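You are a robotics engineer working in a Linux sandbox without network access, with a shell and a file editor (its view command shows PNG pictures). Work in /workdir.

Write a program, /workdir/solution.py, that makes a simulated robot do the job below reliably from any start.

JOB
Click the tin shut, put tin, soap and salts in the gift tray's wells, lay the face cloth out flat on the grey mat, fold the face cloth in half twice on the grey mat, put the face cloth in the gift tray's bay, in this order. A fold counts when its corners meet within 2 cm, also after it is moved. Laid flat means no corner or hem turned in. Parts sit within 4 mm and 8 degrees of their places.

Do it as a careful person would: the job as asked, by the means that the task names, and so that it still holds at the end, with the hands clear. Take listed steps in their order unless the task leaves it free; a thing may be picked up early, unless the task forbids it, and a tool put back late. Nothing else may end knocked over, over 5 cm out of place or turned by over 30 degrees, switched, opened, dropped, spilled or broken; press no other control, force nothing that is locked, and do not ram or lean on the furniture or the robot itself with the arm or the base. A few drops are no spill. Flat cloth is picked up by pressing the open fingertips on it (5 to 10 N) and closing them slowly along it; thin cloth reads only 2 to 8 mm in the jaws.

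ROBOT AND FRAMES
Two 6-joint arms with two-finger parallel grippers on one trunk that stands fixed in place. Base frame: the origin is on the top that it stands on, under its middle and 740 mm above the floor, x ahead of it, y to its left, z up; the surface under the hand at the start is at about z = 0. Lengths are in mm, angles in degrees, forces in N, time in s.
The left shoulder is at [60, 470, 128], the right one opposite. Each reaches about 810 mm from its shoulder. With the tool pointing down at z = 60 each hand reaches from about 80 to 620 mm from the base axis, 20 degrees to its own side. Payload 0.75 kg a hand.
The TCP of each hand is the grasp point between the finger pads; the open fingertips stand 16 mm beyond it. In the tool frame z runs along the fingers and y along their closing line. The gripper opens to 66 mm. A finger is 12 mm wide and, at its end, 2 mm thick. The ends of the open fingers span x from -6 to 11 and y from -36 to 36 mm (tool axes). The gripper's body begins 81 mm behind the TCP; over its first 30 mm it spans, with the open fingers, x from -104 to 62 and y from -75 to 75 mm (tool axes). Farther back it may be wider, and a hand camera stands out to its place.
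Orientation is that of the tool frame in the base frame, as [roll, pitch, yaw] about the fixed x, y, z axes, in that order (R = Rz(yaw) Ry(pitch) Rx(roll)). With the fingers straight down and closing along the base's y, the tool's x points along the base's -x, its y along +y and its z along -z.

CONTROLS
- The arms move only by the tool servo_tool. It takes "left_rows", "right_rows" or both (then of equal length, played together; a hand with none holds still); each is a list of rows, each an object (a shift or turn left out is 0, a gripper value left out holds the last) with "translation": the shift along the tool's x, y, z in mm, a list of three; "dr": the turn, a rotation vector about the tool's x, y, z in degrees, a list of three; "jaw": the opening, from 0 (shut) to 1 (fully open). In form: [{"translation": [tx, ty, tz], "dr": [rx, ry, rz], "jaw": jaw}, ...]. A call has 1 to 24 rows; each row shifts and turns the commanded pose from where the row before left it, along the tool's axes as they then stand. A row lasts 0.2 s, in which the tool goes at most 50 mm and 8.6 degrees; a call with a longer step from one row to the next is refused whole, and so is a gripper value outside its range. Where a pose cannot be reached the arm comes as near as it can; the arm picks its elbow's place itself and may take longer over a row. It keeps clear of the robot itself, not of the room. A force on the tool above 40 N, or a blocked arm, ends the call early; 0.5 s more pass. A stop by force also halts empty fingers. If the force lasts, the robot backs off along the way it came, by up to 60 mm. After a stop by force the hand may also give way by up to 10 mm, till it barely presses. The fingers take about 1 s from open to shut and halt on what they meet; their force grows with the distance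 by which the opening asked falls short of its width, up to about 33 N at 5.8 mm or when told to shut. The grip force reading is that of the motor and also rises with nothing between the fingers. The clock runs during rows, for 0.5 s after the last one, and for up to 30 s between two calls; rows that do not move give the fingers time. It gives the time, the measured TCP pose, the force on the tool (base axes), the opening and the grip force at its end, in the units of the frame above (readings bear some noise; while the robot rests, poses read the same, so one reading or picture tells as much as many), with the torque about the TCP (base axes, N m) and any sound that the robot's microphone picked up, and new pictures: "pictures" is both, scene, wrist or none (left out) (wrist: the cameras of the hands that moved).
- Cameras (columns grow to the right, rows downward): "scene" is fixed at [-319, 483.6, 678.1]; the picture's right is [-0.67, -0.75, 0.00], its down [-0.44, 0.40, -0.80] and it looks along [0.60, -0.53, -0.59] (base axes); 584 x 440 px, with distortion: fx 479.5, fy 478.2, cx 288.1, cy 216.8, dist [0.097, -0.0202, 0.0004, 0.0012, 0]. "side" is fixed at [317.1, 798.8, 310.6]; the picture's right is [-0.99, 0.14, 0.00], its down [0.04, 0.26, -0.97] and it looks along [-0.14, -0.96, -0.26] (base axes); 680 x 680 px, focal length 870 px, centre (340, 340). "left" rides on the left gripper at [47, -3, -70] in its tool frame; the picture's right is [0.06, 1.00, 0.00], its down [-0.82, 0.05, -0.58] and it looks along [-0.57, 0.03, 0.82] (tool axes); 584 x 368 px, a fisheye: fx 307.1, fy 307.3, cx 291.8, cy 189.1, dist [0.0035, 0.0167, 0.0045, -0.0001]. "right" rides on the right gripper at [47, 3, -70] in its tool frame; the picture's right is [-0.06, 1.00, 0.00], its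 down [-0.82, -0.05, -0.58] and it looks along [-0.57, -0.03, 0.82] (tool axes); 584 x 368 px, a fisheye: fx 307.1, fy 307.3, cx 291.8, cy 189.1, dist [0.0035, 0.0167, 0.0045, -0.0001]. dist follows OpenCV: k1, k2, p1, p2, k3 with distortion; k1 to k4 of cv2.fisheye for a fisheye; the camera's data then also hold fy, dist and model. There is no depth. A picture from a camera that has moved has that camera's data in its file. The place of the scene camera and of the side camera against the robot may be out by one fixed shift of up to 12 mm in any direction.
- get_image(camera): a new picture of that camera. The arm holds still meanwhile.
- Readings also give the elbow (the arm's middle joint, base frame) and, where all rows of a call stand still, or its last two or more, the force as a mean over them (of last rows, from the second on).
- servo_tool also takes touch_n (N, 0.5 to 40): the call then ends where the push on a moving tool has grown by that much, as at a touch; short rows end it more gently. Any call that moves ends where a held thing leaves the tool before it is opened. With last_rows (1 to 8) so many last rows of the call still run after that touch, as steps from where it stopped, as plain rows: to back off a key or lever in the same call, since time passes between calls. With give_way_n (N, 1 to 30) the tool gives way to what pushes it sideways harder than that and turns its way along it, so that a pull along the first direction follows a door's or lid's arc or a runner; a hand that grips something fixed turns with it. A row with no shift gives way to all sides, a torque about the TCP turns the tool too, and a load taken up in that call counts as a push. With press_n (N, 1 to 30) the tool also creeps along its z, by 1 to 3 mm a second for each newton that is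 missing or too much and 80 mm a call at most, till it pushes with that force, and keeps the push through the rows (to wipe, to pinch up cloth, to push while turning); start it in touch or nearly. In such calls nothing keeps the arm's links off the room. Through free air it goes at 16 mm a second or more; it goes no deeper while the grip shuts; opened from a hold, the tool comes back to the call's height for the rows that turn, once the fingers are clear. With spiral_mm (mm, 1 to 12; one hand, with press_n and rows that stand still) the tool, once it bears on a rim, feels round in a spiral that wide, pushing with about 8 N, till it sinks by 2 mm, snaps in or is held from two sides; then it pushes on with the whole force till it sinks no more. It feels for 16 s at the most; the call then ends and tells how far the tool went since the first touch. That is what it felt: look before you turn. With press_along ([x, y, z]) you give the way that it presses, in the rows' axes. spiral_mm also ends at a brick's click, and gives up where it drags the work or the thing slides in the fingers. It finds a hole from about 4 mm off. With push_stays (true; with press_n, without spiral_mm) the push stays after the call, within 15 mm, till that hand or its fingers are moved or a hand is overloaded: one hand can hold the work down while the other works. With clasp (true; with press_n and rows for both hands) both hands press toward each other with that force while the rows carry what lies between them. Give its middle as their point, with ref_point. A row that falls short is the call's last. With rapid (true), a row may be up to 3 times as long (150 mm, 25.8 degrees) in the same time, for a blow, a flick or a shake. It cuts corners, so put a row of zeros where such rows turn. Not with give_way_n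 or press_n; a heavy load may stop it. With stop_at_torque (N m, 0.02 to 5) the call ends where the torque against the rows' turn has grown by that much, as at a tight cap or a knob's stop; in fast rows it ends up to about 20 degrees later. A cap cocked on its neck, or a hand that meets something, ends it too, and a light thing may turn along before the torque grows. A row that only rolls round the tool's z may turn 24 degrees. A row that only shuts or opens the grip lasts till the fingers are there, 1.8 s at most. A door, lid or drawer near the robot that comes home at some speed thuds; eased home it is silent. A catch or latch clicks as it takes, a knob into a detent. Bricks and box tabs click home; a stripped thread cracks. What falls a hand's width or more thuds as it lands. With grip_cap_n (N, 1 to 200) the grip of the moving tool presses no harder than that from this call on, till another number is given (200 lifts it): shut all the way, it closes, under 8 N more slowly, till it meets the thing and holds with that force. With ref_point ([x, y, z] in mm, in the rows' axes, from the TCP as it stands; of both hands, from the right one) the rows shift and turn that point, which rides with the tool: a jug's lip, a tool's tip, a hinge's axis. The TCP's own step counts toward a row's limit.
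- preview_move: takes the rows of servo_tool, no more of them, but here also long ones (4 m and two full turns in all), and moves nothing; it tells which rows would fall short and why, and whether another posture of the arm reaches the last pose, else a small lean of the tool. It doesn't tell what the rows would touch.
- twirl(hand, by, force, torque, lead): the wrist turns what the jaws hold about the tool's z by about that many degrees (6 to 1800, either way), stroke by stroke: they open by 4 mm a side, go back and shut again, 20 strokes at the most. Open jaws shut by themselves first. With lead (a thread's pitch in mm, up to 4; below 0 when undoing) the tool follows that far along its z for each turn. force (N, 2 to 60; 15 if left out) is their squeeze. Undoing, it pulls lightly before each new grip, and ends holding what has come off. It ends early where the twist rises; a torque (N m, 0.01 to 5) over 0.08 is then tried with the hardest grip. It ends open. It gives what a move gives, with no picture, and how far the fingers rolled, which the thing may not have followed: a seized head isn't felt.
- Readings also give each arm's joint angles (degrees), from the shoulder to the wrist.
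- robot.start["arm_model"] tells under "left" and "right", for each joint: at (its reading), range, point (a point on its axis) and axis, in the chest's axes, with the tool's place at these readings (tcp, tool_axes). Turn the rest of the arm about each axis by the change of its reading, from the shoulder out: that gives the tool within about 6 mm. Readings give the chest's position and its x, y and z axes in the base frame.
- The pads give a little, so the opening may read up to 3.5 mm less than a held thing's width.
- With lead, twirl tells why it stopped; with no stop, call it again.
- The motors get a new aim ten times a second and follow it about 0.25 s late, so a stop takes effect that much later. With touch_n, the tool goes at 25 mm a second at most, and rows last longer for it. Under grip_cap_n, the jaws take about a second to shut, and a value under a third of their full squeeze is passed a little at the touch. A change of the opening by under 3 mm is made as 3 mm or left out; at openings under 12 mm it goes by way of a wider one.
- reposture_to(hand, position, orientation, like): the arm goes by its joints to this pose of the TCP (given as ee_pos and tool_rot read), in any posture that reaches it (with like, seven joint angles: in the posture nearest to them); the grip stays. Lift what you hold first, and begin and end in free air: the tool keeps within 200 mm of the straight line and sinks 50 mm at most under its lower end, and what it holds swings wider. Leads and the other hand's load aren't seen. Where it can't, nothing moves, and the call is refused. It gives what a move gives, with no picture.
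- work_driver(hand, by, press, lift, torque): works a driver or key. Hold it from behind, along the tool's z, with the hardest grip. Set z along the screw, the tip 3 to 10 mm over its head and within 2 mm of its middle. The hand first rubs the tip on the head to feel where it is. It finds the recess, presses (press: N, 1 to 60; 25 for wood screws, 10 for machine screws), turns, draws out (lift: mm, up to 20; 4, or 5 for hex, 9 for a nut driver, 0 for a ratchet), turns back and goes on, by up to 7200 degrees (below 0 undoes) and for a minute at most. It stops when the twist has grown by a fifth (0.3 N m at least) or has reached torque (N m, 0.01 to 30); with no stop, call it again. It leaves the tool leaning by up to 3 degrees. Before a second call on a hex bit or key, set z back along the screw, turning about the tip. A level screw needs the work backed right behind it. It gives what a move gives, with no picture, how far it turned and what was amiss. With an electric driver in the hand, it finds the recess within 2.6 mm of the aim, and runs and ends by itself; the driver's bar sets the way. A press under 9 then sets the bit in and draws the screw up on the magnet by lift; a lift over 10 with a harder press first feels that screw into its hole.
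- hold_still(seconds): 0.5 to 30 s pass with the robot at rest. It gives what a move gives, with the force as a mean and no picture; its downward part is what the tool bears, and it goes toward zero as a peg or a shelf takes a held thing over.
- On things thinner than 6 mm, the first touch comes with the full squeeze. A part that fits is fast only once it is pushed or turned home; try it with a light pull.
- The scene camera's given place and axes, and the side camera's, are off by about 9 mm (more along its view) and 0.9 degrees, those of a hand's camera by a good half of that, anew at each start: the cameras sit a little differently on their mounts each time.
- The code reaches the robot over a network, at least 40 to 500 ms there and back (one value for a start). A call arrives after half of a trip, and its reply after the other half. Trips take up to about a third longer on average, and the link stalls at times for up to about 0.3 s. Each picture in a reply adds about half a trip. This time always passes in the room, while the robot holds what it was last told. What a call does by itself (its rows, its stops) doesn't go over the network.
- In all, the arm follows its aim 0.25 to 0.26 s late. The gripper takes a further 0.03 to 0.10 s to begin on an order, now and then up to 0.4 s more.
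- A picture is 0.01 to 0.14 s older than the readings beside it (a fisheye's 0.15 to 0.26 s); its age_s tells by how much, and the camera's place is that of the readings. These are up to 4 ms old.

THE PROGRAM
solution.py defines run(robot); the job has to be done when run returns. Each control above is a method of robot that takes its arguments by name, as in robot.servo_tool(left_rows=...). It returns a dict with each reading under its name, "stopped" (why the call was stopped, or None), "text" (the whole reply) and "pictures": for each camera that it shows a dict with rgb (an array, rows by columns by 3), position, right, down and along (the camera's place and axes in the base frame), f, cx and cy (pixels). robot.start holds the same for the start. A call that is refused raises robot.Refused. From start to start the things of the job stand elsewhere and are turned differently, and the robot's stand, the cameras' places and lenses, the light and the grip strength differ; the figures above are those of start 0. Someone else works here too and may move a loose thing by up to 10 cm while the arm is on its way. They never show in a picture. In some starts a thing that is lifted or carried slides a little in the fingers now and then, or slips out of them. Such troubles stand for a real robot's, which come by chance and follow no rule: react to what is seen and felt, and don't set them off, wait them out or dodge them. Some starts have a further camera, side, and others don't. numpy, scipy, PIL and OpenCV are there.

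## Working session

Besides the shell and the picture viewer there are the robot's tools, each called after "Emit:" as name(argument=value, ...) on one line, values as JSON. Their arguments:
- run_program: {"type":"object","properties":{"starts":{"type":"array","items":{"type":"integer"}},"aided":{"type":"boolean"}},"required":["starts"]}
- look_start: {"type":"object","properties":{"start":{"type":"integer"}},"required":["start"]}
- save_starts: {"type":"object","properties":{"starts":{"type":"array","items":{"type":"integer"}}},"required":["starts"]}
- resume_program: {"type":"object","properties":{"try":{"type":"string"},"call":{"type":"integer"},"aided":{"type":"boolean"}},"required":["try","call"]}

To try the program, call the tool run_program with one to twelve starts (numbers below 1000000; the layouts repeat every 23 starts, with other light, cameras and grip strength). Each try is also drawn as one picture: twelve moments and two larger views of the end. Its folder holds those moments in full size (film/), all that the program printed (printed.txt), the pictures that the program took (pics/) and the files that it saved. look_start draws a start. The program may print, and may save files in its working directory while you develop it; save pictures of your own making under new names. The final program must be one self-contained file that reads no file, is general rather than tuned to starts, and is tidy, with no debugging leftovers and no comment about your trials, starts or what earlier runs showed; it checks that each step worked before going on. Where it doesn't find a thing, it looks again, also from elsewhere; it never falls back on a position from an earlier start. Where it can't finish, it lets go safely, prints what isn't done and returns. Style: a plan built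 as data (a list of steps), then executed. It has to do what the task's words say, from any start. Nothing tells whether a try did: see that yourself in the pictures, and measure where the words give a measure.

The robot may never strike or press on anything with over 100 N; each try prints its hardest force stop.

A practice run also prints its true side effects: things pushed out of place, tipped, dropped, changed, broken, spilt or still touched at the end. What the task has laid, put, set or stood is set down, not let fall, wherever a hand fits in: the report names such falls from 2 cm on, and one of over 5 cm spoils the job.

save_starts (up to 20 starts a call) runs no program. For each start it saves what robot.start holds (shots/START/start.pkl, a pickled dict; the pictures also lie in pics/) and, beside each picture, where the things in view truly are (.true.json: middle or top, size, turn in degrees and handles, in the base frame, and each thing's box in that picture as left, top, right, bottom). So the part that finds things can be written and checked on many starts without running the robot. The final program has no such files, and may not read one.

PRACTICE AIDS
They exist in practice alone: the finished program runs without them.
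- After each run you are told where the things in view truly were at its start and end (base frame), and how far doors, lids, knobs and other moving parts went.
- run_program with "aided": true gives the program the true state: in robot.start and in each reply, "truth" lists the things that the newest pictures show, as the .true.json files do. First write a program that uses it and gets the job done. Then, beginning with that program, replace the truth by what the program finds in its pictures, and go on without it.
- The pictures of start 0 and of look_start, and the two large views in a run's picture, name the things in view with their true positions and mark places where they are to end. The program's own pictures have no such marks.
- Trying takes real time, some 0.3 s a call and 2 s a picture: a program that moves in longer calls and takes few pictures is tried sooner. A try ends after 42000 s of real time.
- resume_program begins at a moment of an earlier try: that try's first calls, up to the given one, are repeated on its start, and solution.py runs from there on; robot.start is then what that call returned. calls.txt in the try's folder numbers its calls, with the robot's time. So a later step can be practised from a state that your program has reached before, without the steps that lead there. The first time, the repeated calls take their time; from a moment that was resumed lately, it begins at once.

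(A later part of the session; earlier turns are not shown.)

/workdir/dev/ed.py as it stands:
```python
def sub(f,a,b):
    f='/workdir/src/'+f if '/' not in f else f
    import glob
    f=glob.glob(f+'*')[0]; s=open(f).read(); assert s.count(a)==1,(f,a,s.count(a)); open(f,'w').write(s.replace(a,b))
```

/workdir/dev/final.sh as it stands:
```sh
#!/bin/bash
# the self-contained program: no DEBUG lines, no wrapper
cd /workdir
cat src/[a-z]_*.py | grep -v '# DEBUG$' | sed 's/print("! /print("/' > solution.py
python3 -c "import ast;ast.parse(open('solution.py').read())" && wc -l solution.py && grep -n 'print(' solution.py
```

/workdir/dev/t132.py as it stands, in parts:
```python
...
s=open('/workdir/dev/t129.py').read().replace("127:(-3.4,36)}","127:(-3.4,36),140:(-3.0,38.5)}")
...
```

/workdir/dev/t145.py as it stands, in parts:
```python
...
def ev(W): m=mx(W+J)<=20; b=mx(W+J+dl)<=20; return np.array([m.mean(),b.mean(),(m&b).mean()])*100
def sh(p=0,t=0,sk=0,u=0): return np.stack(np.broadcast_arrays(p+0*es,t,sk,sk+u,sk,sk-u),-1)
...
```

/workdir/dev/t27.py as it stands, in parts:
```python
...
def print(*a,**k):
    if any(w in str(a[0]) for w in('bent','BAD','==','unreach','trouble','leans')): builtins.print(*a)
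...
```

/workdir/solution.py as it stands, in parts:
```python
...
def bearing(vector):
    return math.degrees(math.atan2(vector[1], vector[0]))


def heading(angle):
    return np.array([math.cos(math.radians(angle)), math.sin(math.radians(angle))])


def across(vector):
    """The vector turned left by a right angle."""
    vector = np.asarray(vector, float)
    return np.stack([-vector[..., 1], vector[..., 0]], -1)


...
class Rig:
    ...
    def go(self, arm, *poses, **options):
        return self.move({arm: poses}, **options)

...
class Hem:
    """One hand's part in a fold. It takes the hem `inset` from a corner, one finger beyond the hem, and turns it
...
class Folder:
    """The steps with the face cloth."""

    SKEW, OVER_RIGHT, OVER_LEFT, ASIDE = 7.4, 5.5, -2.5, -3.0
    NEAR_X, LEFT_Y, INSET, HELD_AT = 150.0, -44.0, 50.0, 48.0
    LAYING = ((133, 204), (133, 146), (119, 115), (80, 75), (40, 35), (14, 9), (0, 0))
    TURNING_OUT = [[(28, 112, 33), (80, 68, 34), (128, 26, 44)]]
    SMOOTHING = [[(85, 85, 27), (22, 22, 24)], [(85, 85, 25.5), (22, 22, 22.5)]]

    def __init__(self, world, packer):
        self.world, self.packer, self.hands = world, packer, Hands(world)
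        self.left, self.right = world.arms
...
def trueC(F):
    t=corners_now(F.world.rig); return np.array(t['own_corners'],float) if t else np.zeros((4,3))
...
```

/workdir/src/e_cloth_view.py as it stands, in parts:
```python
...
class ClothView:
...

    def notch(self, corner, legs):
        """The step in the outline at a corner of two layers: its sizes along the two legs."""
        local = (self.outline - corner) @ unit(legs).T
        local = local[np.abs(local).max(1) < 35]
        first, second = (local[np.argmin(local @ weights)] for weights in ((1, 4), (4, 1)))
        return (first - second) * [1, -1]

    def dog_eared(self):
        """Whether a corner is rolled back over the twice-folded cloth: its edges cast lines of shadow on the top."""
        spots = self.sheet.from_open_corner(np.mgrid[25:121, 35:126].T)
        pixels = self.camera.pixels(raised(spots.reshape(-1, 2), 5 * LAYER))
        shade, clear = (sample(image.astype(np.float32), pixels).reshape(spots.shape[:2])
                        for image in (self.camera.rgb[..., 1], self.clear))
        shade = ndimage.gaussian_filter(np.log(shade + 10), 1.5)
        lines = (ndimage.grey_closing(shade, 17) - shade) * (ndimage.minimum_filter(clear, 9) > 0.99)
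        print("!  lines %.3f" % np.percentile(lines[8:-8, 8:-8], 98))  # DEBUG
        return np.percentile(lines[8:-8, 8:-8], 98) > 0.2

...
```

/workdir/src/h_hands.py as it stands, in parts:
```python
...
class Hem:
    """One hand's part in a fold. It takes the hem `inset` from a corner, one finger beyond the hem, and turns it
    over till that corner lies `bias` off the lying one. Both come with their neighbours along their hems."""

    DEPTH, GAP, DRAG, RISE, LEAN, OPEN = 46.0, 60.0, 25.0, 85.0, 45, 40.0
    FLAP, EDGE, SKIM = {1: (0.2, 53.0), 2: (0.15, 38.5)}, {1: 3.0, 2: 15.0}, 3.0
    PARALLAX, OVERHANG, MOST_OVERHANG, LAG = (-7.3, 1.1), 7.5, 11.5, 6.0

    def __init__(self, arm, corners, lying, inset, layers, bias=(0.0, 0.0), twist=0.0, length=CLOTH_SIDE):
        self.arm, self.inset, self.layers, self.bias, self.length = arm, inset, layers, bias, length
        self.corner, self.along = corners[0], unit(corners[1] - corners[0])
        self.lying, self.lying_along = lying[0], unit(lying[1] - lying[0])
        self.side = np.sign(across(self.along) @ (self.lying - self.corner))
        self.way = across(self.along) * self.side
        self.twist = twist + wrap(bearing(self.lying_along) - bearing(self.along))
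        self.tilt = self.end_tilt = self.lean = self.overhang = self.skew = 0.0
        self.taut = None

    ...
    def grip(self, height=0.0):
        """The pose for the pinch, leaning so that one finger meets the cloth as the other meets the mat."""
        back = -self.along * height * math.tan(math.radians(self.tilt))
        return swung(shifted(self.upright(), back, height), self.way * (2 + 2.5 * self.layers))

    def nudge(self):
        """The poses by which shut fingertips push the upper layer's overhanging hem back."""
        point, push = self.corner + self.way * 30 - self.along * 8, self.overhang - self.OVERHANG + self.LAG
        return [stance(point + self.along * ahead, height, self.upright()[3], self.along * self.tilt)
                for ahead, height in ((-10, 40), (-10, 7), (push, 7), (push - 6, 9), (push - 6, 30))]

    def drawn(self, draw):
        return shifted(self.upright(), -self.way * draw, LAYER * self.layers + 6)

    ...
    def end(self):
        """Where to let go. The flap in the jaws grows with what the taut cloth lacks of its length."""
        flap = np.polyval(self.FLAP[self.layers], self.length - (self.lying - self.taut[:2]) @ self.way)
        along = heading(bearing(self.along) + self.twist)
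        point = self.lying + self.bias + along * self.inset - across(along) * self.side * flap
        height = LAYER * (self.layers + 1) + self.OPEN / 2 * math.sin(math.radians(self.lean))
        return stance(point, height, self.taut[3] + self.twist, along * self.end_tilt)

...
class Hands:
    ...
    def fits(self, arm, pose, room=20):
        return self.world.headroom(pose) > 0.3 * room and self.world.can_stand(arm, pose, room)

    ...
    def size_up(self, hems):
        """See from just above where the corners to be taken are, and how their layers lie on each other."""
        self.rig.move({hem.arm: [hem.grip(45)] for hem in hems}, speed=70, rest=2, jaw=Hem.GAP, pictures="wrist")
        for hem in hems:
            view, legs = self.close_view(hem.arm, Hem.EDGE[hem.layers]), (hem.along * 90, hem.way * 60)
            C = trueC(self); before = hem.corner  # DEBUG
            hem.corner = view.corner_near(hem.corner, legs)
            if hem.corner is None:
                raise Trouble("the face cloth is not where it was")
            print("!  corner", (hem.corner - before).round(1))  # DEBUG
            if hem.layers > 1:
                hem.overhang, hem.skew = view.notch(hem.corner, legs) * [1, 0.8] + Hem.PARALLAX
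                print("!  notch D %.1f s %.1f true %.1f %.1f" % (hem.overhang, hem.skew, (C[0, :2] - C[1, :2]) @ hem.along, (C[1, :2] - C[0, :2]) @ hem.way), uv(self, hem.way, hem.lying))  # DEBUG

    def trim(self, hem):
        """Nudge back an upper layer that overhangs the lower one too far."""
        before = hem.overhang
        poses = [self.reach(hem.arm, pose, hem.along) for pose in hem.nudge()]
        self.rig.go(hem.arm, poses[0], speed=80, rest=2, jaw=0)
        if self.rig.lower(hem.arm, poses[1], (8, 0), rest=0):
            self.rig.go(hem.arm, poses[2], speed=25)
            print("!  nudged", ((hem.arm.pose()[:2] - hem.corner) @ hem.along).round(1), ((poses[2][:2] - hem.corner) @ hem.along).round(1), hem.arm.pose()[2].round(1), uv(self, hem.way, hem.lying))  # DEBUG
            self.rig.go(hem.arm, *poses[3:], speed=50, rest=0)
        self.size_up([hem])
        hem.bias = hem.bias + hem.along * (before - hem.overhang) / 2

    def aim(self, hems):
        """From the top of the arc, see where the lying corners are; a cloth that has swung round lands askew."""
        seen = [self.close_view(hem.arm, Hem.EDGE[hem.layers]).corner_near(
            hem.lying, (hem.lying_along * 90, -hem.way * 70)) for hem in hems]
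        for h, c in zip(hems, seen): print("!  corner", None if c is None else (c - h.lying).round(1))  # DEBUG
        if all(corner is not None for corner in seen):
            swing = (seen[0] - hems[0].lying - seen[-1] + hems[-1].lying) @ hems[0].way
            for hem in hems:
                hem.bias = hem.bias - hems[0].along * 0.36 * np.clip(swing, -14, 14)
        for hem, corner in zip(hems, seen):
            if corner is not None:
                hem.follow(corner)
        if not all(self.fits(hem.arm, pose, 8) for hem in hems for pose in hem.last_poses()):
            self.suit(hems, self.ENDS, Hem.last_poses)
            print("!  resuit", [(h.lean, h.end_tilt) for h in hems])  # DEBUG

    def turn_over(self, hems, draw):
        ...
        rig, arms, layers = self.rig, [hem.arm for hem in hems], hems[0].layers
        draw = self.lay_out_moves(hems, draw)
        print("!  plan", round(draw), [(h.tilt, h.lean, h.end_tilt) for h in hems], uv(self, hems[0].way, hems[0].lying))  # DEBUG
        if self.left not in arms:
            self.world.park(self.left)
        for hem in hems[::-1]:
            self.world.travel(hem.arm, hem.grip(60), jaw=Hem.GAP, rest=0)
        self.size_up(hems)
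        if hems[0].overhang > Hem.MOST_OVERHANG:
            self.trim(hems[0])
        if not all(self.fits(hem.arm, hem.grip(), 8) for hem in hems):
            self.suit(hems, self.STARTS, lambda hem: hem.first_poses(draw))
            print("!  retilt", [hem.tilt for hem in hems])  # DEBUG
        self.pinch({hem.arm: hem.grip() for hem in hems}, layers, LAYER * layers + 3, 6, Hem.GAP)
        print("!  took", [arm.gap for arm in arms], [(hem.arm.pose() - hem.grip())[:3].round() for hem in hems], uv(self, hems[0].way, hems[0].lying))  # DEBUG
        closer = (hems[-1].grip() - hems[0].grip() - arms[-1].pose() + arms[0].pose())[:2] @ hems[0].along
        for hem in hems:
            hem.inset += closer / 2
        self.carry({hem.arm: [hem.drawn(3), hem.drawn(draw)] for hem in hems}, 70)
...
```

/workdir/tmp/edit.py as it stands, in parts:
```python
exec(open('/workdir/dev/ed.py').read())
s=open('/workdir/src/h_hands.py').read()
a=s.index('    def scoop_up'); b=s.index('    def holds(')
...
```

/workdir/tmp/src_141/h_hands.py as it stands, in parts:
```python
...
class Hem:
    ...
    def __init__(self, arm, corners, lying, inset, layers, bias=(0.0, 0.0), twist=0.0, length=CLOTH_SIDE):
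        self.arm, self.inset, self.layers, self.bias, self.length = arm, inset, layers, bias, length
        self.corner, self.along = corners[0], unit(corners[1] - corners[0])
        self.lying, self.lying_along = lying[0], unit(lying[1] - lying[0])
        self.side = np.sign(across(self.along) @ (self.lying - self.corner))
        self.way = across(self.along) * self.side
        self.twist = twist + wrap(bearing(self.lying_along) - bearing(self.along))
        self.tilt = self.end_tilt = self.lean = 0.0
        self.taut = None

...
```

```bash
cd /workdir && ls -t dev/t1*.py | head -12; for f in $(ls -t dev/t1*.py | head -6); do echo "=== $f"; cat $f | cut -c1-260; done
```

```text
dev/t146.py
dev/t145.py
dev/t144.py
dev/t143.py
dev/t142.py
dev/t141.py
dev/t140.py
dev/t139.py
dev/t138.py
dev/t137.py
dev/t136.py
dev/t135.py
=== dev/t146.py
exec(open('/workdir/dev/t145.py').read().split("print('now'")[0])
np.set_printoptions(suppress=True,precision=1,linewidth=160)
Q=cor(W); print('mean',Q.mean(0).ravel(),'\nsd',Q.std(0).ravel(),'\nmad',1.48*np.median(np.abs(Q-np.median(Q,0)),0).ravel())
for nm,Z in (('mat',W+J),('bay',W+J+dl)):
    Q=cor(Z); d=np.linalg.norm(Q[...,:,None,:]-Q[...,None,:,:],axis=-1); print(nm,{(i,j):round((d[...,i,j]>20).mean()*100,1) for i in range(4) for j in range(i)})
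=== dev/t145.py
exec(open('/workdir/dev/t138.py').read().split('if __name__==')[0].replace(".split('if __name__')[0]",".split('if __na'+'me__')[0]"))
est=pickle.load(open('/workdir/tmp/est.pkl','rb')); k=np.array([e is not None for e in est]); E=np.array([e for e in est if e is not None]); W=W[k]; lack=lack[k]; s=s[k]; D=D[k]
es=0.81*E[:,0]+1.04; eD=0.97*E[:,1]-6.95; rng=np.random.default_rng(0); n=400
base=np.array([[-2,-2,0,-6,0,-1],[4,2,0,-9,-3,-2],[2,-5,-3,-5,1,0],[-2,-1,1,-7,2,1],[2,-3,0,-4,-5,1],[5,-1,1,-7,0,4],[-3,2,0,-6,0,-1],[-2,3,-2,-1,2,3],[0,0,0,0,1,0]],float)
L=np.where(rng.random((n,len(W)))<0.28,rng.uniform(6,16,(n,len(W))),0)
dl=base[rng.integers(len(base),size=(n,len(W)))]*0.85+L[...,None]*0.707*np.array([0.5,-0.4,0,0,1,-1]); J=rng.normal(0,1.1,(n,len(W),6))
def ev(W): m=mx(W+J)<=20; b=mx(W+J+dl)<=20; return np.array([m.mean(),b.mean(),(m&b).mean()])*100
def sh(p=0,t=0,sk=0,u=0): return np.stack(np.broadcast_arrays(p+0*es,t,sk,sk+u,sk,sk-u),-1)
print('now',ev(W).round(1))
def reg(y,cols):
    A=np.c_[np.ones(len(y)),np.array(cols).T]; b=np.linalg.lstsq(A,y,rcond=None)[0]; H=np.diag(A@np.linalg.pinv(A)); return b.round(2),round(y.std(),2),round(np.sqrt(np.mean(((y-A@b)/(1-H))**2)),2)
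print('p',reg(W[:,0],[es-9.7]),reg(W[:,0],[es-9.7,eD-8.8]),reg(W[:,0],[np.maximum(9.5-es,0),eD-8.8]),reg(W[:,0],[np.maximum(9.5-es,0),np.maximum(8-eD,0),lack-48]))
print('t',reg(W[:,1],[es-9.7,eD-8.8]),reg(W[:,1],[np.maximum(44-lack,0)]),reg(W[:,1],[np.maximum(44-lack,0),es-9.7,eD-8.8]))
for p in (-3,-1.5,0,1.5): print('p',p,[ev(W+sh(p,t))[2].round(1) for t in (-3,-1.5,0,1.5)])
for sk in (-2,-1,0,1): print('skew',sk,[ev(W+sh(0,0,sk,u))[2].round(1) for u in (-3,-1.5,0,1.5)])
lo=np.maximum(9.5-es,0); ll=np.clip(44-lack,0,7)
for a in (0,1,1.5,2,2.5): print('ff p',a,[ev(W+sh(-a*lo,-b*ll))[2].round(1) for b in (0,0.6,1,1.4)])
W2=W+sh(-1.5*lo,-1*ll); print(ev(W2))
for th in (10,11,12,13):
    good=np.flatnonzero((eD<10)&(es>8.5)); W3=W2.copy(); bad=eD>th; W3[bad]=W2[rng.choice(good,bad.sum())]; W3[bad,4:]=W2[bad,4:]-[1,0]; print('trim',th,bad.mean().round(2),ev(W3).round(1))
dl=dl-L[...,None]*0.707*np.array([0.5,-0.4,0,0,1,-1]); print('no c3 loss',ev(W2).round(1))
=== dev/t144.py
import pickle,numpy as np
A=pickle.load(open('/workdir/tmp/notch.pkl','rb')); N=[o for o in A if o]; s=np.array([o['s'] for o in N]); D=np.array([o['D'] for o in N])
def conv(P,k):
    P=P[np.abs(P).max(1)<35]; a=P[np.argmin(P@[1,k])]; b=P[np.argmin(P@[k,1])]; return a[0]-b[0],b[1]-a[1]
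def conc(P):
    P=P[(P.sum(1)<45)&(np.abs(P).max(1)<30)]; return P[np.argmax(np.prod(np.maximum(P-0.5,0),1))]
def rep(nm,E):
    E=np.array(E)
    for j,(n,y) in enumerate((('s',s),('D',D))):
        b=np.polyfit(E[:,j],y,1); r=y-np.polyval(b,E[:,j]); print(nm,n,b.round(2),'sd %.2f mad %.2f'%(r.std(),1.48*np.median(np.abs(r))),'worst',[(N[i]['id'],round(y[i]),round(E[i,j])) for i in np.argsort(-np.abs(r))[:3]])
for k in (3,4,6): rep('conv%d'%k,[conv(o['P'],k) for o in N])
rep('conc',[conc(o['P']) for o in N])
pickle.dump([None if o is None else conv(o['P'],4) for o in A],open('/workdir/tmp/est.pkl','wb'))
=== dev/t143.py
import pickle,numpy as np,cv2
N=[o for o in pickle.load(open('/workdir/tmp/notch.pkl','rb')) if o]; ims=[]
for o in sorted(N,key=lambda o:o['D'])[::3][:45]:
    x,y=o['px'].astype(int); im=cv2.resize(np.pad(o['rgb'],((80,80),(80,80),(0,0)))[y+10:y+100,x+15:x+105,::-1],None,fx=2,fy=2).copy()
    cv2.putText(im,'s%.0f D%.0f'%(o['s'],o['D']),(3,16),0,0.55,(0,0,0),2); ims.append(im)
ims+=[ims[0]*0]*(-len(ims)%9)
cv2.imwrite('/workdir/tmp/m.png',np.vstack([np.hstack(ims[i:i+9]) for i in range(0,len(ims),9)]))
=== dev/t142.py
exec(open('/workdir/dev/t126.py').read().split('seen=set()')[0])
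import os
D=pickle.load(open('/workdir/tmp/close.pkl','rb')); out=[]
for o in D:
    if o is None: out.append(None); continue
    cam=Camera(o['pic']); T=frame(o['pos'],Rotation.from_euler('xyz',o['rot'],degrees=True).as_matrix()); C=o['C']
    tips=cam.pixels(carry(T,TIP+np.outer([-1,1],[0,o['gap']/2,0]))); rows,cols=np.indices(cam.rgb.shape[:2])
    v=ClothView(cam,15.,(np.abs(cols-tips[:,0].mean())<np.ptp(tips[:,0])/2-15)|(rows<tips[:,1].min()-20))
    way=unit(C[2,:2]+C[3,:2]-C[0,:2]-C[1,:2]); al=np.array([way[1],-way[0]]); c=v.corner_near(C[1,:2],(al*90,way*60))
    if c is None: out.append(None); print('none',o['id']); continue
    B=np.array([way,al]).T; P=(v.outline-c)@B; k=norm(P)<70
    out.append(dict(id=o['id'],P=P[k],open=v.open[k],s=(C[1,:2]-C[0,:2])@way,D=(C[0,:2]-C[1,:2])@al,z=C[:2,2],px=cam.pixels(raised(c,15)),rgb=cam.rgb))
pickle.dump(out,open('/workdir/tmp/notch.pkl','wb'))
=== dev/t141.py
# cache the fold-2 close-ups with the true corners
import glob,pickle,sys,re,numpy as np
ids=pickle.load(open('/workdir/tmp/ff.pkl','rb'))['ids']; nums=lambda s:np.array(re.findall(r'-?\d+\.?\d*',s),float); out=[]
for run,s in ids:
    d='/workdir/runs/%03d_start%d'%(run,s); L=open(d+'/trace.txt').read().split('\n')
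    w=[i for i,l in enumerate(L) if l.startswith('!  wiped')][0]; pl=[i for i in range(w) if L[i].startswith('!  plan')][-1]
    co=[i for i in range(pl,w) if L[i].startswith('!  corner')][0]; n=int(re.match(r'#(\d+)',[l for l in L[:co] if l.startswith('#')][-1])[1])
    try:
        f=open(d+'/log.pkl','rb')
        for k in range(n+1): rec=pickle.load(f)
        o=rec['out']; t=[t for t in o['truth'] if t['name']=='face cloth'][0]
        out.append(dict(id=(run,s),pic=o['pictures']['right'],C=np.array(t['own_corners']),pos=o['right_ee_pos'],rot=o['right_tool_rot'],gap=o['right_finger_gap']))
    except Exception as e: out.append(None); print(d,repr(e)[:80])
pickle.dump(out,open('/workdir/tmp/close.pkl','wb')); print(sum(o is not None for o in out))
```

```bash
cd /workdir; time python3 dev/t145.py; python3 dev/t146.py; sed -n 1,30p dev/t138.py | cut -c1-300
```

```text
now [83.3 74.9 71.4]
p (array([-2.8, -0.8]), np.float64(4.63), np.float64(4.35)) (array([-2.9, -0.5, -0.3]), np.float64(4.63), np.float64(4.31)) (array([-4.1,  1.5, -0.2]), np.float64(4.63), np.float64(4.12)) (array([-4.2,  1.2,  0.4,  0.2]), np.float64(4.63), np.float64(4.07))
t (array([3. , 0.1, 0.1]), np.float64(4.0), np.float64(4.09)) (array([2.4, 0.8]), np.float64(4.0), np.float64(3.72)) (array([ 2.4,  0.9, -0.1, -0. ]), np.float64(4.0), np.float64(3.8))
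p -3 [np.float64(62.4), np.float64(63.4), np.float64(63.4), np.float64(61.5)]
p -1.5 [np.float64(67.9), np.float64(68.9), np.float64(68.7), np.float64(67.1)]
p 0 [np.float64(70.8), np.float64(71.7), np.float64(71.4), np.float64(69.8)]
p 1.5 [np.float64(71.8), np.float64(72.2), np.float64(71.8), np.float64(70.2)]
skew -2 [np.float64(62.6), np.float64(66.6), np.float64(69.4), np.float64(70.4)]
skew -1 [np.float64(64.3), np.float64(68.3), np.float64(71.0), np.float64(72.1)]
skew 0 [np.float64(64.0), np.float64(68.4), np.float64(71.4), np.float64(72.7)]
skew 1 [np.float64(62.0), np.float64(66.9), np.float64(70.2), np.float64(71.7)]
ff p 0 [np.float64(71.4), np.float64(72.8), np.float64(72.9), np.float64(72.7)]
ff p 1 [np.float64(72.0), np.float64(73.4), np.float64(73.5), np.float64(73.3)]
ff p 1.5 [np.float64(71.5), np.float64(72.9), np.float64(73.0), np.float64(72.8)]
ff p 2 [np.float64(70.5), np.float64(71.9), np.float64(72.0), np.float64(71.9)]
ff p 2.5 [np.float64(69.3), np.float64(70.7), np.float64(70.8), np.float64(70.6)]
[84.8 75.7 73. ]
trim 10 0.34 [89.1 76.5 74.6]
trim 11 0.26 [89.8 78.3 76.9]
trim 12 0.18 [88.6 78.  76.3]
trim 13 0.12 [87.  76.4 74.2]
no c3 loss [84.8 78.7 76. ]
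mean [-9.1  5.9  3.2  0.1  3.1  4.1 -3.1 -4.1] 
sd [4.8 4.9 5.3 4.5 1.1 1.5 1.1 1.5] 
mad [3.7 3.7 3.7 4.4 0.7 1.5 0.7 1.5]
mat {(1, 0): np.float64(9.1), (2, 0): np.float64(8.9), (2, 1): np.float64(1.6), (3, 0): np.float64(7.9), (3, 1): np.float64(2.5), (3, 2): np.float64(0.4)}
bay {(1, 0): np.float64(8.5), (2, 0): np.float64(11.4), (2, 1): np.float64(2.1), (3, 0): np.float64(4.9), (3, 1): np.float64(8.5), (3, 2): np.float64(2.4)}
exec(open('/workdir/dev/t104.py').read().split('if __name__')[0])
import pickle; globals().update(pickle.load(open('/workdir/tmp/ff.pkl','rb'))); M=mx(W); c=lambda n:X[:,names.index(n)]
if __name__=='__main__':
  for nm,y in (('n/fail',None),('M',M),('p',W[:,0]),('t',W[:,1]),('A1',W[:,2]),('A2',W[:,3]),('lack',lack)):
    print(nm,' s: <=6, 7-8, 9-10, 11-12, >=13')
    for a,b in ((-9,3),(3,6),(6,9),(9,12),(12,14),(14,40)):
        row=''
        for u,v in ((0,6),(6,8),(8,10),(10,12),(12,40)):
            k=(D>a)&(D<=b)&(s>u)&(s<=v); row+='%11s'%('' if not k.any() else '%d/%d/%d'%(k.sum(),(M[k]>18).sum(),(M[k]>20).sum()) if y is None else '%.0f±%.0f'%(y[k].mean(),y[k].std()))
        print('  D %3d..%2d'%(a+1,b),row)
real	0m4.139s
user	0m3.693s
sys	0m0.481s
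```

```bash
cd /workdir && cat dev/t104.py | cut -c1-330 | head -30; cat dev/t127.py | cut -c1-300; cat dev/t116.py | cut -c1-300
```

```text
import sys,re,glob,numpy as np,itertools
exec(open('/workdir/dev/t48.py').read().split('import os')[0]); exec(open('/workdir/dev/ends.py').read())
vec=lambda Q:np.r_[(Q[:2].mean(0)-Q[2:].mean(0)),(Q[0]-Q[1]),(Q[2]-Q[3])]
def cor(v): m,A,B=v[...,:2],v[...,2:4],v[...,4:]; return np.stack([m+A/2,m-A/2,B/2,-B/2],-2)
def mx(v): Q=cor(v); return np.linalg.norm(Q[...,:,None,:]-Q[...,None,:,:],axis=-1).max((-1,-2))
def data(runs):
    M,B=[],[]
    for r in runs:
        if r in ENDS:
            for s,(m,C) in ENDS[r].items():
                C=np.array(C,float); o=C[:,:2].mean(0)-m; a=np.arctan2(o[1],o[0])-np.pi/4
                al=np.array([np.cos(a),np.sin(a)]); ac=np.array([al[1],-al[0]]); B.append(vec((C[:,:2]-C[:,:2].mean(0))@np.array([al,ac]).T))
            continue
        for d in sorted(glob.glob('/workdir/runs/%03d_*'%r)):
            T=[l[1:].strip() for l in open(d+'/trace.txt') if l.startswith('!')]
            for tag,X in(('wiped',M),('bay',B)):
                l=[four(l) for l in T if l.startswith(tag)]
                if l and l[-1]: X.append(vec(l[-1][1][:,:2]))
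    return np.array(M),np.array(B)
if __name__=='__main__':
    M,B=data(list(map(int,sys.argv[1:]))); print('p t A B'); print('mat',len(M),M.mean(0),M.std(0),(mx(M)<=20).mean()); print('bay',len(B),B.mean(0),B.std(0),(mx(B)<=20).mean())
    rng=np.random.default_rng(0); J=lambda X:(X[None]+rng.normal(0,1.3,(150,)+X.shape)).reshape(-1,6); m,b=J(M),J(B)
    def ev(p,t,s,u):
        d=np.r_[p,t,s,s+u,s,s-u]; return (mx(m+d)<=20).mean(),(mx(b+d)<=20).mean()
    print('now',np.round(np.array(ev(0,0,0,0))*100))
    res=sorted(((np.prod(ev(*k)),k) for k in itertools.product((-3,-1.5,0,1.5),(-1.5,0,1.5,3),(-2,-1,0,1),(-6,-4,-2,0))),reverse=True)
    for r,k in res[:10]: print('p t skew over',k,'%.3f'%r,np.round(np.array(ev(*k))*100))
    for k in [(0,0,0,-2),(0,0,0,-4),(0,1.5,0,0),(0,1.5,0,-2)]: print(k,np.round(np.array(ev(*k))*100))
exec(open('/workdir/dev/t104.py').read().split('if __name__')[0])
def rows(runs,tags):
    R=[]
    for r in runs:
        for d in sorted(glob.glob('/workdir/runs/%03d_*'%r)):
            T=[l[1:].strip() for l in open(d+'/trace.txt') if l.startswith('!')]; v=[[four(l) for l in T if l.startswith(t) and four(l)] for t in tags]
            if all(v): R.append([vec(x[-1][1][:,:2]) for x in v])
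    return np.array(R)
if __name__=='__main__':
    runs=list(map(int,sys.argv[1].split(','))); new=list(map(int,sys.argv[2].split(',')))
    for r in runs: M=rows([r],['stroked'])[:,0]; print(r,len(M),M.mean(0),M.std(0))
    M=rows(runs,['stroked'])[:,0]; X=rows(new,['stroked','bay']); D=X[:,1]-X[:,0]; print('delta',D.mean(0),D.std(0))
    rng=np.random.default_rng(0); m=np.repeat(M,200,0)+rng.normal(0,1.1,(200*len(M),6)); b=m+D[rng.integers(len(D),size=len(m))]
    ev=lambda p,t,s:(lambda d:np.array([(mx(m+d)<=20).mean(),(mx(b+d)<=20).mean(),((mx(m+d)<=20)&(mx(b+d)<=20)).mean()]))(np.r_[p-.55*s,t,1.5*s,1.3*s,1.3*s,s])
    print('now',ev(0,0,0)*100)
    for r,k in sorted(((ev(*k)[2],k) for k in itertools.product((0,2,4,6,8),(-4,-2,0),(-1,0,.5,1,2))),reverse=True)[:10]: print('p t skew',k,ev(*k)*100)
    for k in ((2,0,0),(4,0,0),(4,-2,0),(2,-2,0),(0,0,1)): print(k,ev(*k)*100)
exec(open('/workdir/dev/t104.py').read().split('if __name__')[0])
# p t Aal Aac Bal Bac ; effect of one mm more of each knob
SK=np.array([-0.55,0,1.5,1.3,1.3,1.0]); AS=np.array([0,1.,0,0,0,0]); FL=np.array([-0.4,0,0,0,0,0]); SM=np.array([0.35,-1.15,0.7,-2.3,0,0])
OR=np.array([-0.74,0,0.24,1.0,0,0.1]); OL=np.array([0.4,0,0,0.2,0,-1.0])
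off={74:-0.7*SK+1.8*AS+2*FL,80:1.3*AS}
Ms,Bs=[],[]
for r in (71,72,73,74,75,76,80,83,84,85,94):
    M,B=data([r]); o=off.get(r,0*SK)
    if len(M): Ms.append(M-o+SM)
    Bs.append(B-o+(SM if r!=94 else 0))
M,B=np.vstack(Ms),np.vstack(Bs); print(len(M),len(B),M.mean(0),B.mean(0))
rng=np.random.default_rng(0); J=lambda X:(X[None]+rng.normal(0,1.0,(100,)+X.shape)).reshape(-1,6); m,b=J(M),J(B)
def ev(k):
    d=np.array(k)@np.array([SK,AS,FL,OR,OL]); return (mx(m+d)<=20).mean(),(mx(b+d)<=20).mean()
print('now',np.round(np.array(ev([0]*5))*100))
res=sorted(((np.prod(ev(k)),k) for k in itertools.product((-1.5,-1,-.5,0),(0,1,2,3),(-2,0,2,4),(-2,0,2),(-2,0,2))),reverse=True)
for r,k in res[:14]: print('skew aside flap overR overL',k,'%.3f'%r,np.round(np.array(ev(k))*100))
for k in [(-.6,1.6,0,0,0),(-.6,1,0,0,0),(-1,2,0,0,0),(-.6,1.6,2,0,0)]: print(k,np.round(np.array(ev(k))*100))
```

```bash
cd /workdir && cat > dev/t147.py <<'E'
exec(open('/workdir/dev/t145.py').read().split("print('now'")[0])
SK=np.array([-0.55,0,1.5,1.3,1.3,1.0]); AS=np.array([0,1.,0,0,0,0]); FL=np.array([-0.4,0,0,0,0,0])
OR=np.array([-0.74,0,0.24,1.0,0,0.1]); OL=np.array([0.4,0,0,0.2,0,-1.0]); K=np.array([SK,AS,FL,OR,OL])
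W2=W+sh(0,-0.8*np.clip(44-lack,0,7)); print(len(W),ev(W2).round(1), W.mean(0).round(1))
res=sorted(((ev(W2+np.array(k)@K)[2],k) for k in itertools.product((-.7,0,.7),(-1,0,1),(-3,0),(-1.5,0,1.5),(0,1.5,3))),reverse=True)
for r,k in res[:12]: print(k,ev(W2+np.array(k)@K).round(1))
for r in sorted({i[0] for i in ids}):
    m=np.array([i[0]==r for i in ids])[k0] if 0 else np.array([i[0]==r for i,e in zip(ids,est) if e is not None]); print(r,m.sum(),W[m].mean(0).round(1),(mx(W[m])<=20).mean().round(2),np.round(lack[m].mean()),np.round(D[m].mean(),1),np.round(s[m].mean(),1))
E
python3 dev/t147.py; sed -n 1,40p dev/t137.py | cut -c1-260
```

```text
128 [85.3 75.4 72.9] [ -2.9   3.  -12.3   5.7   6.1   8.2]
(0, 0, -3, 1.5, 3) [86.2 78.3 75.9]
(0.7, 0, -3, 1.5, 3) [86.2 78.6 75.9]
(0, 1, -3, 1.5, 3) [85.9 78.2 75.7]
(0.7, 0, 0, 0, 3) [86.8 78.1 75.7]
(0.7, -1, -3, 1.5, 3) [86.  78.4 75.6]
(0, 0, 0, 1.5, 3) [85.8 78.3 75.6]
(0, -1, -3, 1.5, 3) [86.  78.  75.6]
(0.7, -1, 0, 0, 3) [86.6 77.9 75.5]
(0.7, 1, 0, 0, 3) [86.6 78.  75.5]
(0.7, 1, -3, 1.5, 3) [85.8 78.4 75.4]
(0, 0, -3, 1.5, 1.5) [86.  78.  75.4]
(0, 0, 0, 0, 3) [86.4 77.4 75.3]
71 0 [nan nan nan nan nan nan] nan nan nan nan
74 12 [ -4.2   2.5 -13.8   6.    5.2   7.7] 0.75 48.0 9.5 10.2
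76 12 [ -5.    2.4 -10.8   6.8   6.9   8.6] 0.83 47.0 10.5 10.5
81 12 [ -5.    3.6 -13.1   7.3   7.2   8.8] 0.75 46.0 10.3 10.5
83 12 [ -2.    4.  -12.2   5.4   6.5   7.7] 0.83 50.0 8.4 9.8
84 8 [ -5.3   3.1 -12.   10.    7.1   8.4] 0.75 44.0 13.8 11.6
94 12 [ -4.8   2.8 -11.2   6.5   6.2   8.8] 0.75 48.0 8.6 9.7
96 12 [  0.5   5.2 -13.3   3.5   4.9   7.3] 0.92 49.0 6.6 7.8
104 12 [ -2.4   0.6 -11.1   4.9   5.5   7.9] 0.92 49.0 7.6 9.0
126 12 [ -2.9   2.9 -12.7   4.2   5.9   8.2] 1.0 49.0 7.6 9.5
127 12 [ -0.4   3.2 -12.    6.1   6.3   7.8] 0.83 46.0 9.1 9.8
140 12 [ -1.5   2.8 -13.3   3.8   5.9   9.6] 0.92 49.0 7.6 9.4
exec(open('/workdir/dev/t132.py').read().split("for n in names: print")[0])
from scipy.optimize import minimize
p=V[:,0]+0.5*(c('flap')-38.5); t=V[:,1]-(c('aside')+3); W=np.c_[p,t,V[:,2:]]
P=np.array([o['P'] for o in R]); s=c('S'); D=P[:,0,1]-P[:,1,1]; DL=P[:,2,1]-P[:,3,1]; SL=c('SL')
E2=9.8+0.7*(c('misfit')-5.6)+0.4*(c('near')-283); lack=c('lack')
import pickle; pickle.dump(dict(W=W,s=s,D=D,DL=DL,SL=SL,E=E2,lack=lack,X=X,names=names,ids=[(o['run'],o['start']) for o in R]),open('/workdir/tmp/ff.pkl','wb'))
print('s %.1f±%.1f D %.1f±%.1f SL %.1f±%.1f DL %.1f±%.1f'%(s.mean(),s.std(),D.mean(),D.std(),SL.mean(),SL.std(),DL.mean(),DL.std())); print(np.corrcoef([s,D,SL,DL,lack,*W.T]).round(2))
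K1=np.array([o['K1'] for o in R]); print(K1[~low].mean(0).ravel().round(),K1[~low].std(0).ravel().round()); print(K1[low].mean(0).ravel().round(),K1[low].std(0).ravel().round())
import matplotlib; matplotlib.use('Agg'); import matplotlib.pyplot as plt
fig,ax=plt.subplots(2,3,figsize=(17,10)); M=mx(W); rng=np.random.default_rng(0); j=lambda x:x+rng.uniform(-.3,.3,len(x))
for a,(nm,y,lo,hi) in zip(ax.ravel(),(('max',M,12,24),('lack',lack,36,54),('p',p,-10,10),('t',t,-8,12),('A1-s',W[:,2]-s,-32,-14),('A2-D',W[:,3]-D,-10,10))):
    h=a.scatter(j(s),j(D),c=y,cmap='jet',vmin=lo,vmax=hi,s=60); plt.colorbar(h); a.set_title(nm); a.set_xlabel('s'); a.set_ylabel('D')
plt.tight_layout(); plt.savefig('/workdir/tmp/m.png',dpi=80)/workdir/dev/t147.py:8: RuntimeWarning: Mean of empty slice.
  m=np.array([i[0]==r for i in ids])[k0] if 0 else np.array([i[0]==r for i,e in zip(ids,est) if e is not None]); print(r,m.sum(),W[m].mean(0).round(1),(mx(W[m])<=20).mean().round(2),np.round(lack[m].mean()),np.round(D[m].mean(),1),np.round(s[m].mean(),1))
numpy/_core/_methods.py:136: RuntimeWarning: invalid value encountered in divide
  ret = um.true_divide(
numpy/_core/_methods.py:144: RuntimeWarning: invalid value encountered in scalar divide
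  ret = ret.dtype.type(ret / rcount)
```

```bash
cd /workdir && python3 - <<'E'
exec(open('/workdir/dev/ed.py').read())
import re
s=open('src/h_hands.py').read()
def cut(s,a,b):
    i=s.index(a); j=s.index(b,i); return s[:i]+s[j:]
s=cut(s,"    def nudge(self):","    def drawn(self")
s=cut(s,"    def trim(self, hem):","    def aim(self")
s=cut(s,"        if hems[0].overhang >","        if not all(self.fits(hem.arm, hem.grip(), 8)")
s=cut(s,"            if hem.layers > 1:\n                hem.overhang","\n    def aim(self")
s=s.replace("    PARALLAX, OVERHANG, MOST_OVERHANG, LAG = (-7.3, 1.1), 7.5, 11.5, 6.0\n","")
s=s.replace("self.lean = self.overhang = self.skew = 0.0","self.lean = 0.0")
s=s.replace('''"""See from just above where the corners to be taken are, and how their layers lie on each other."""''','''"""See from just above where the corners to be taken are."""''')
s=s.replace("C = trueC(self); before = hem.corner  # DEBUG","before = hem.corner  # DEBUG")
s=s.replace('''        """Where to let go. The flap in the jaws grows with what the taut cloth lacks of its length."""
        flap = np.polyval(self.FLAP[self.layers], self.length - (self.lying - self.taut[:2]) @ self.way)
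        along = heading(bearing(self.along) + self.twist)
        point = self.lying + self.bias + along * self.inset - across(along) * self.side * flap
''','''        """Where to let go. The flap in the jaws grows with what the taut cloth lacks of its length; a short flap of
        two layers is pinched askew and falls inward."""
        lack = self.length - (self.lying - self.taut[:2]) @ self.way
        flap, inward = np.polyval(self.FLAP[self.layers], lack), 0.8 * np.clip(44 - lack, 0, 7) * (self.layers > 1)
        along = heading(bearing(self.along) + self.twist)
        point = self.lying + self.bias + along * (self.inset - inward) - across(along) * self.side * flap
''')
s=s.replace("2: (0.15, 38.5)","2: (0.15, 37.5)")
open('src/h_hands.py','w').write(s)
s=open('src/e_cloth_view.py').read(); s=cut(s,"    def notch(self","    def dog_eared"); open('src/e_cloth_view.py','w').write(s)
sub('i_',"7.4, 5.5, -2.5, -3.0","7.4, 5.5, -0.5, -3.0")
E
diff -r tmp/src_141 src; dev/final.sh; awk 'length>120' solution.py | head; python3 -m pyflakes solution.py 2>&1 | head
```

```text
diff -r tmp/src_141/e_cloth_view.py src/e_cloth_view.py
46a47
>         self.diagonal = unit(self.middle - corners[2])
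diff -r tmp/src_141/h_hands.py src/h_hands.py
10c10
<     FLAP, EDGE, SKIM = {1: (0.2, 53.0), 2: (0.15, 38.5)}, {1: 3.0, 2: 15.0}, 3.0
---
>     FLAP, EDGE, SKIM = {1: (0.2, 53.0), 2: (0.15, 37.5)}, {1: 3.0, 2: 15.0}, 3.0
43,44c43,46
<         """Where to let go. The flap in the jaws grows with what the taut cloth lacks of its length."""
<         flap = np.polyval(self.FLAP[self.layers], self.length - (self.lying - self.taut[:2]) @ self.way)
---
>         """Where to let go. The flap in the jaws grows with what the taut cloth lacks of its length; a short flap of
>         two layers is pinched askew and falls inward."""
>         lack = self.length - (self.lying - self.taut[:2]) @ self.way
>         flap, inward = np.polyval(self.FLAP[self.layers], lack), 0.8 * np.clip(44 - lack, 0, 7) * (self.layers > 1)
46c48
<         point = self.lying + self.bias + along * self.inset - across(along) * self.side * flap
---
>         point = self.lying + self.bias + along * (self.inset - inward) - across(along) * self.side * flap
311,314c313,322
<     def sight_corner(self, hem, corner, legs):
<         found = self.close_view(hem.arm, Hem.EDGE[hem.layers]).corner_near(corner, legs)
<         print("!  corner", None if found is None else (found - corner).round(1))  # DEBUG
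<         return found
---
>     def size_up(self, hems):
>         """See from just above where the corners to be taken are."""
>         self.rig.move({hem.arm: [hem.grip(45)] for hem in hems}, speed=70, rest=2, jaw=Hem.GAP, pictures="wrist")
>         for hem in hems:
>             view, legs = self.close_view(hem.arm, Hem.EDGE[hem.layers]), (hem.along * 90, hem.way * 60)
>             before = hem.corner  # DEBUG
>             hem.corner = view.corner_near(hem.corner, legs)
>             if hem.corner is None:
>                 raise Trouble("the face cloth is not where it was")
>             print("!  corner", (hem.corner - before).round(1))  # DEBUG
318c326,328
<         seen = [self.sight_corner(hem, hem.lying, (hem.lying_along * 90, -hem.way * 70)) for hem in hems]
---
>         seen = [self.close_view(hem.arm, Hem.EDGE[hem.layers]).corner_near(
>             hem.lying, (hem.lying_along * 90, -hem.way * 70)) for hem in hems]
>         for h, c in zip(hems, seen): print("!  corner", None if c is None else (c - h.lying).round(1))  # DEBUG
339,343c349
<         rig.move({hem.arm: [hem.grip(45)] for hem in hems}, speed=70, rest=2, pictures="wrist")
<         for hem in hems:
<             hem.corner = self.sight_corner(hem, hem.corner, (hem.along * 90, hem.way * 60))
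<             if hem.corner is None:
<                 raise Trouble("the face cloth is not where it was")
---
>         self.size_up(hems)
diff -r tmp/src_141/i_folder.py src/i_folder.py
8,9c8,9
<     SKEW, OVER_RIGHT, OVER_LEFT, ASIDE = 7.4, 5.5, -2.5, -3.0
<     NEAR_X, LEFT_Y, HELD_AT = 150.0, -44.0, 48.0
---
>     SKEW, OVER_RIGHT, OVER_LEFT, ASIDE = 7.4, 5.5, -0.5, -3.0
>     NEAR_X, LEFT_Y, INSET, HELD_AT = 150.0, -44.0, 50.0, 48.0
244c244
<         hem = Hem(self.right, (near_right, far_right), (near_left, far_left), 50, 2, strip.ahead * aside,
---
>         hem = Hem(self.right, (near_right, far_right), (near_left, far_left), self.INSET, 2, strip.ahead * aside,
271a272
>         """The scoop at the open corner, as nearly along the diagonal as the left wrist allows."""
273c274
<         way = unit(square.middle - square.corners[2])
---
>         way = heading(np.clip(bearing(square.diagonal), -53, -40))
288c289
<                 start, middle = middle + way * 25, middle + way * lack
---
>                 start, middle = middle + self.view.sheet.diagonal * 25, middle + way * lack
319c320
<         path = self.way_into_bay(grip, scoop.way, square.middle - scoop.corner - scoop.way * self.HELD_AT)
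---
>         path = self.way_into_bay(grip, square.diagonal, square.middle - scoop.corner - scoop.way * self.HELD_AT)
2352 solution.py
2346:            print("could not " + steps[index].name + ":", trouble)
2350:                print("not done:", "; ".join(step.name for step in steps[index:]))
python3.13: No module named pyflakes
```

```bash
cd /workdir && python3 - <<'E'
exec(open('/workdir/dev/ed.py').read())
sub('h_',"two layers is pinched askew and falls inward.","two layers falls farther in along its hem.")
sub('h_',"speed=70, rest=2, jaw=Hem.GAP, pictures=\"wrist\")","speed=70, rest=2, pictures=\"wrist\")")
E
dev/final.sh; awk 'length>120' solution.py | head; cp solution.py tmp/final_153.py; rm -rf tmp/src_153; cp -r src tmp/src_153; cat tmp/r141.py | head -30; cat dev/addrun.py
```

```text
2352 solution.py
2346:            print("could not " + steps[index].name + ":", trouble)
2350:                print("not done:", "; ".join(step.name for step in steps[index:]))
R=[
(801,(138,231,111),(63,128),(36,199,112),(11,263),[[93,283,29],[90,291,18],[104,300,16],[92,291,11]],(170,239)),
(802,(246,129,91),(141,60),(140,135,91),(138,204),[[239,200,29],[243,215,23],[243,210,15],[223,202,11]],(279,126)),
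(804,(257,166,-144),(375,118),(314,76,-144),(257,36),[[163,229,30],[148,236,18],[155,240,12],[160,221,9]],(238,191)),
(805,(278,174,147),(278,49),(216,88,148),(156,126),[[297,293,29],[309,302,22],[308,299,16],[294,304,12]],(295,209)),
(806,(256,136,88),(148,72),(149,146,88),(152,216),[[236,204,30],[242,217,24],[244,215,17],[232,209,12]],(285,133)),
(807,(286,260,31),(173,317),(236,355,31),(296,390),[[218,240,29],[214,258,23],[218,259,15],[224,248,9]],(304,217)),
(808,(250,194,-96),(361,251),(355,177,-96),(347,108),[[157,274,30],[163,287,22],[161,287,15],[155,277,10]],(200,199)),
(809,(196,212,-86),(296,287),(301,214,-86),(307,145),[[96,276,30],[102,290,22],[100,285,14],[96,270,9]],(152,206)),
(810,(287,223,105),(201,132),(182,202,105),(165,270),[[250,278,29],[249,292,18],[264,292,15],[252,284,11]],(323,226)),
(811,(234,189,-172),(315,94),(240,82,-173),(171,74),[[161,292,29],[164,305,21],[165,302,15],[158,295,10]],(222,229)),
(812,(253,185,-175),(330,86),(254,78,-175),(185,73),[[179,284,28],[181,298,22],[184,292,15],[179,287,10]],(242,222)),
]
import sys,numpy as np
run=int(sys.argv[1]); exec(open('/workdir/tmp/r%d.py'%run).read())
exec(open('/workdir/dev/t94.py').read().split('if __name__')[0]); judge([r[:6] for r in R])
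s=open('/workdir/dev/ends.py').read()
if 'ENDS[%d]'%run not in s: open('/workdir/dev/ends.py','a').write('\nENDS[%d]=%r\n'%(run,{r[0]:(r[6],r[5]) for r in R}))
exec(open('/workdir/dev/t104.py').read().split('if __name__')[0])
for r,v in zip(R,data([run])[1]): print(r[0],'p t A B',f(v),'%.1f'%mx(v))
```

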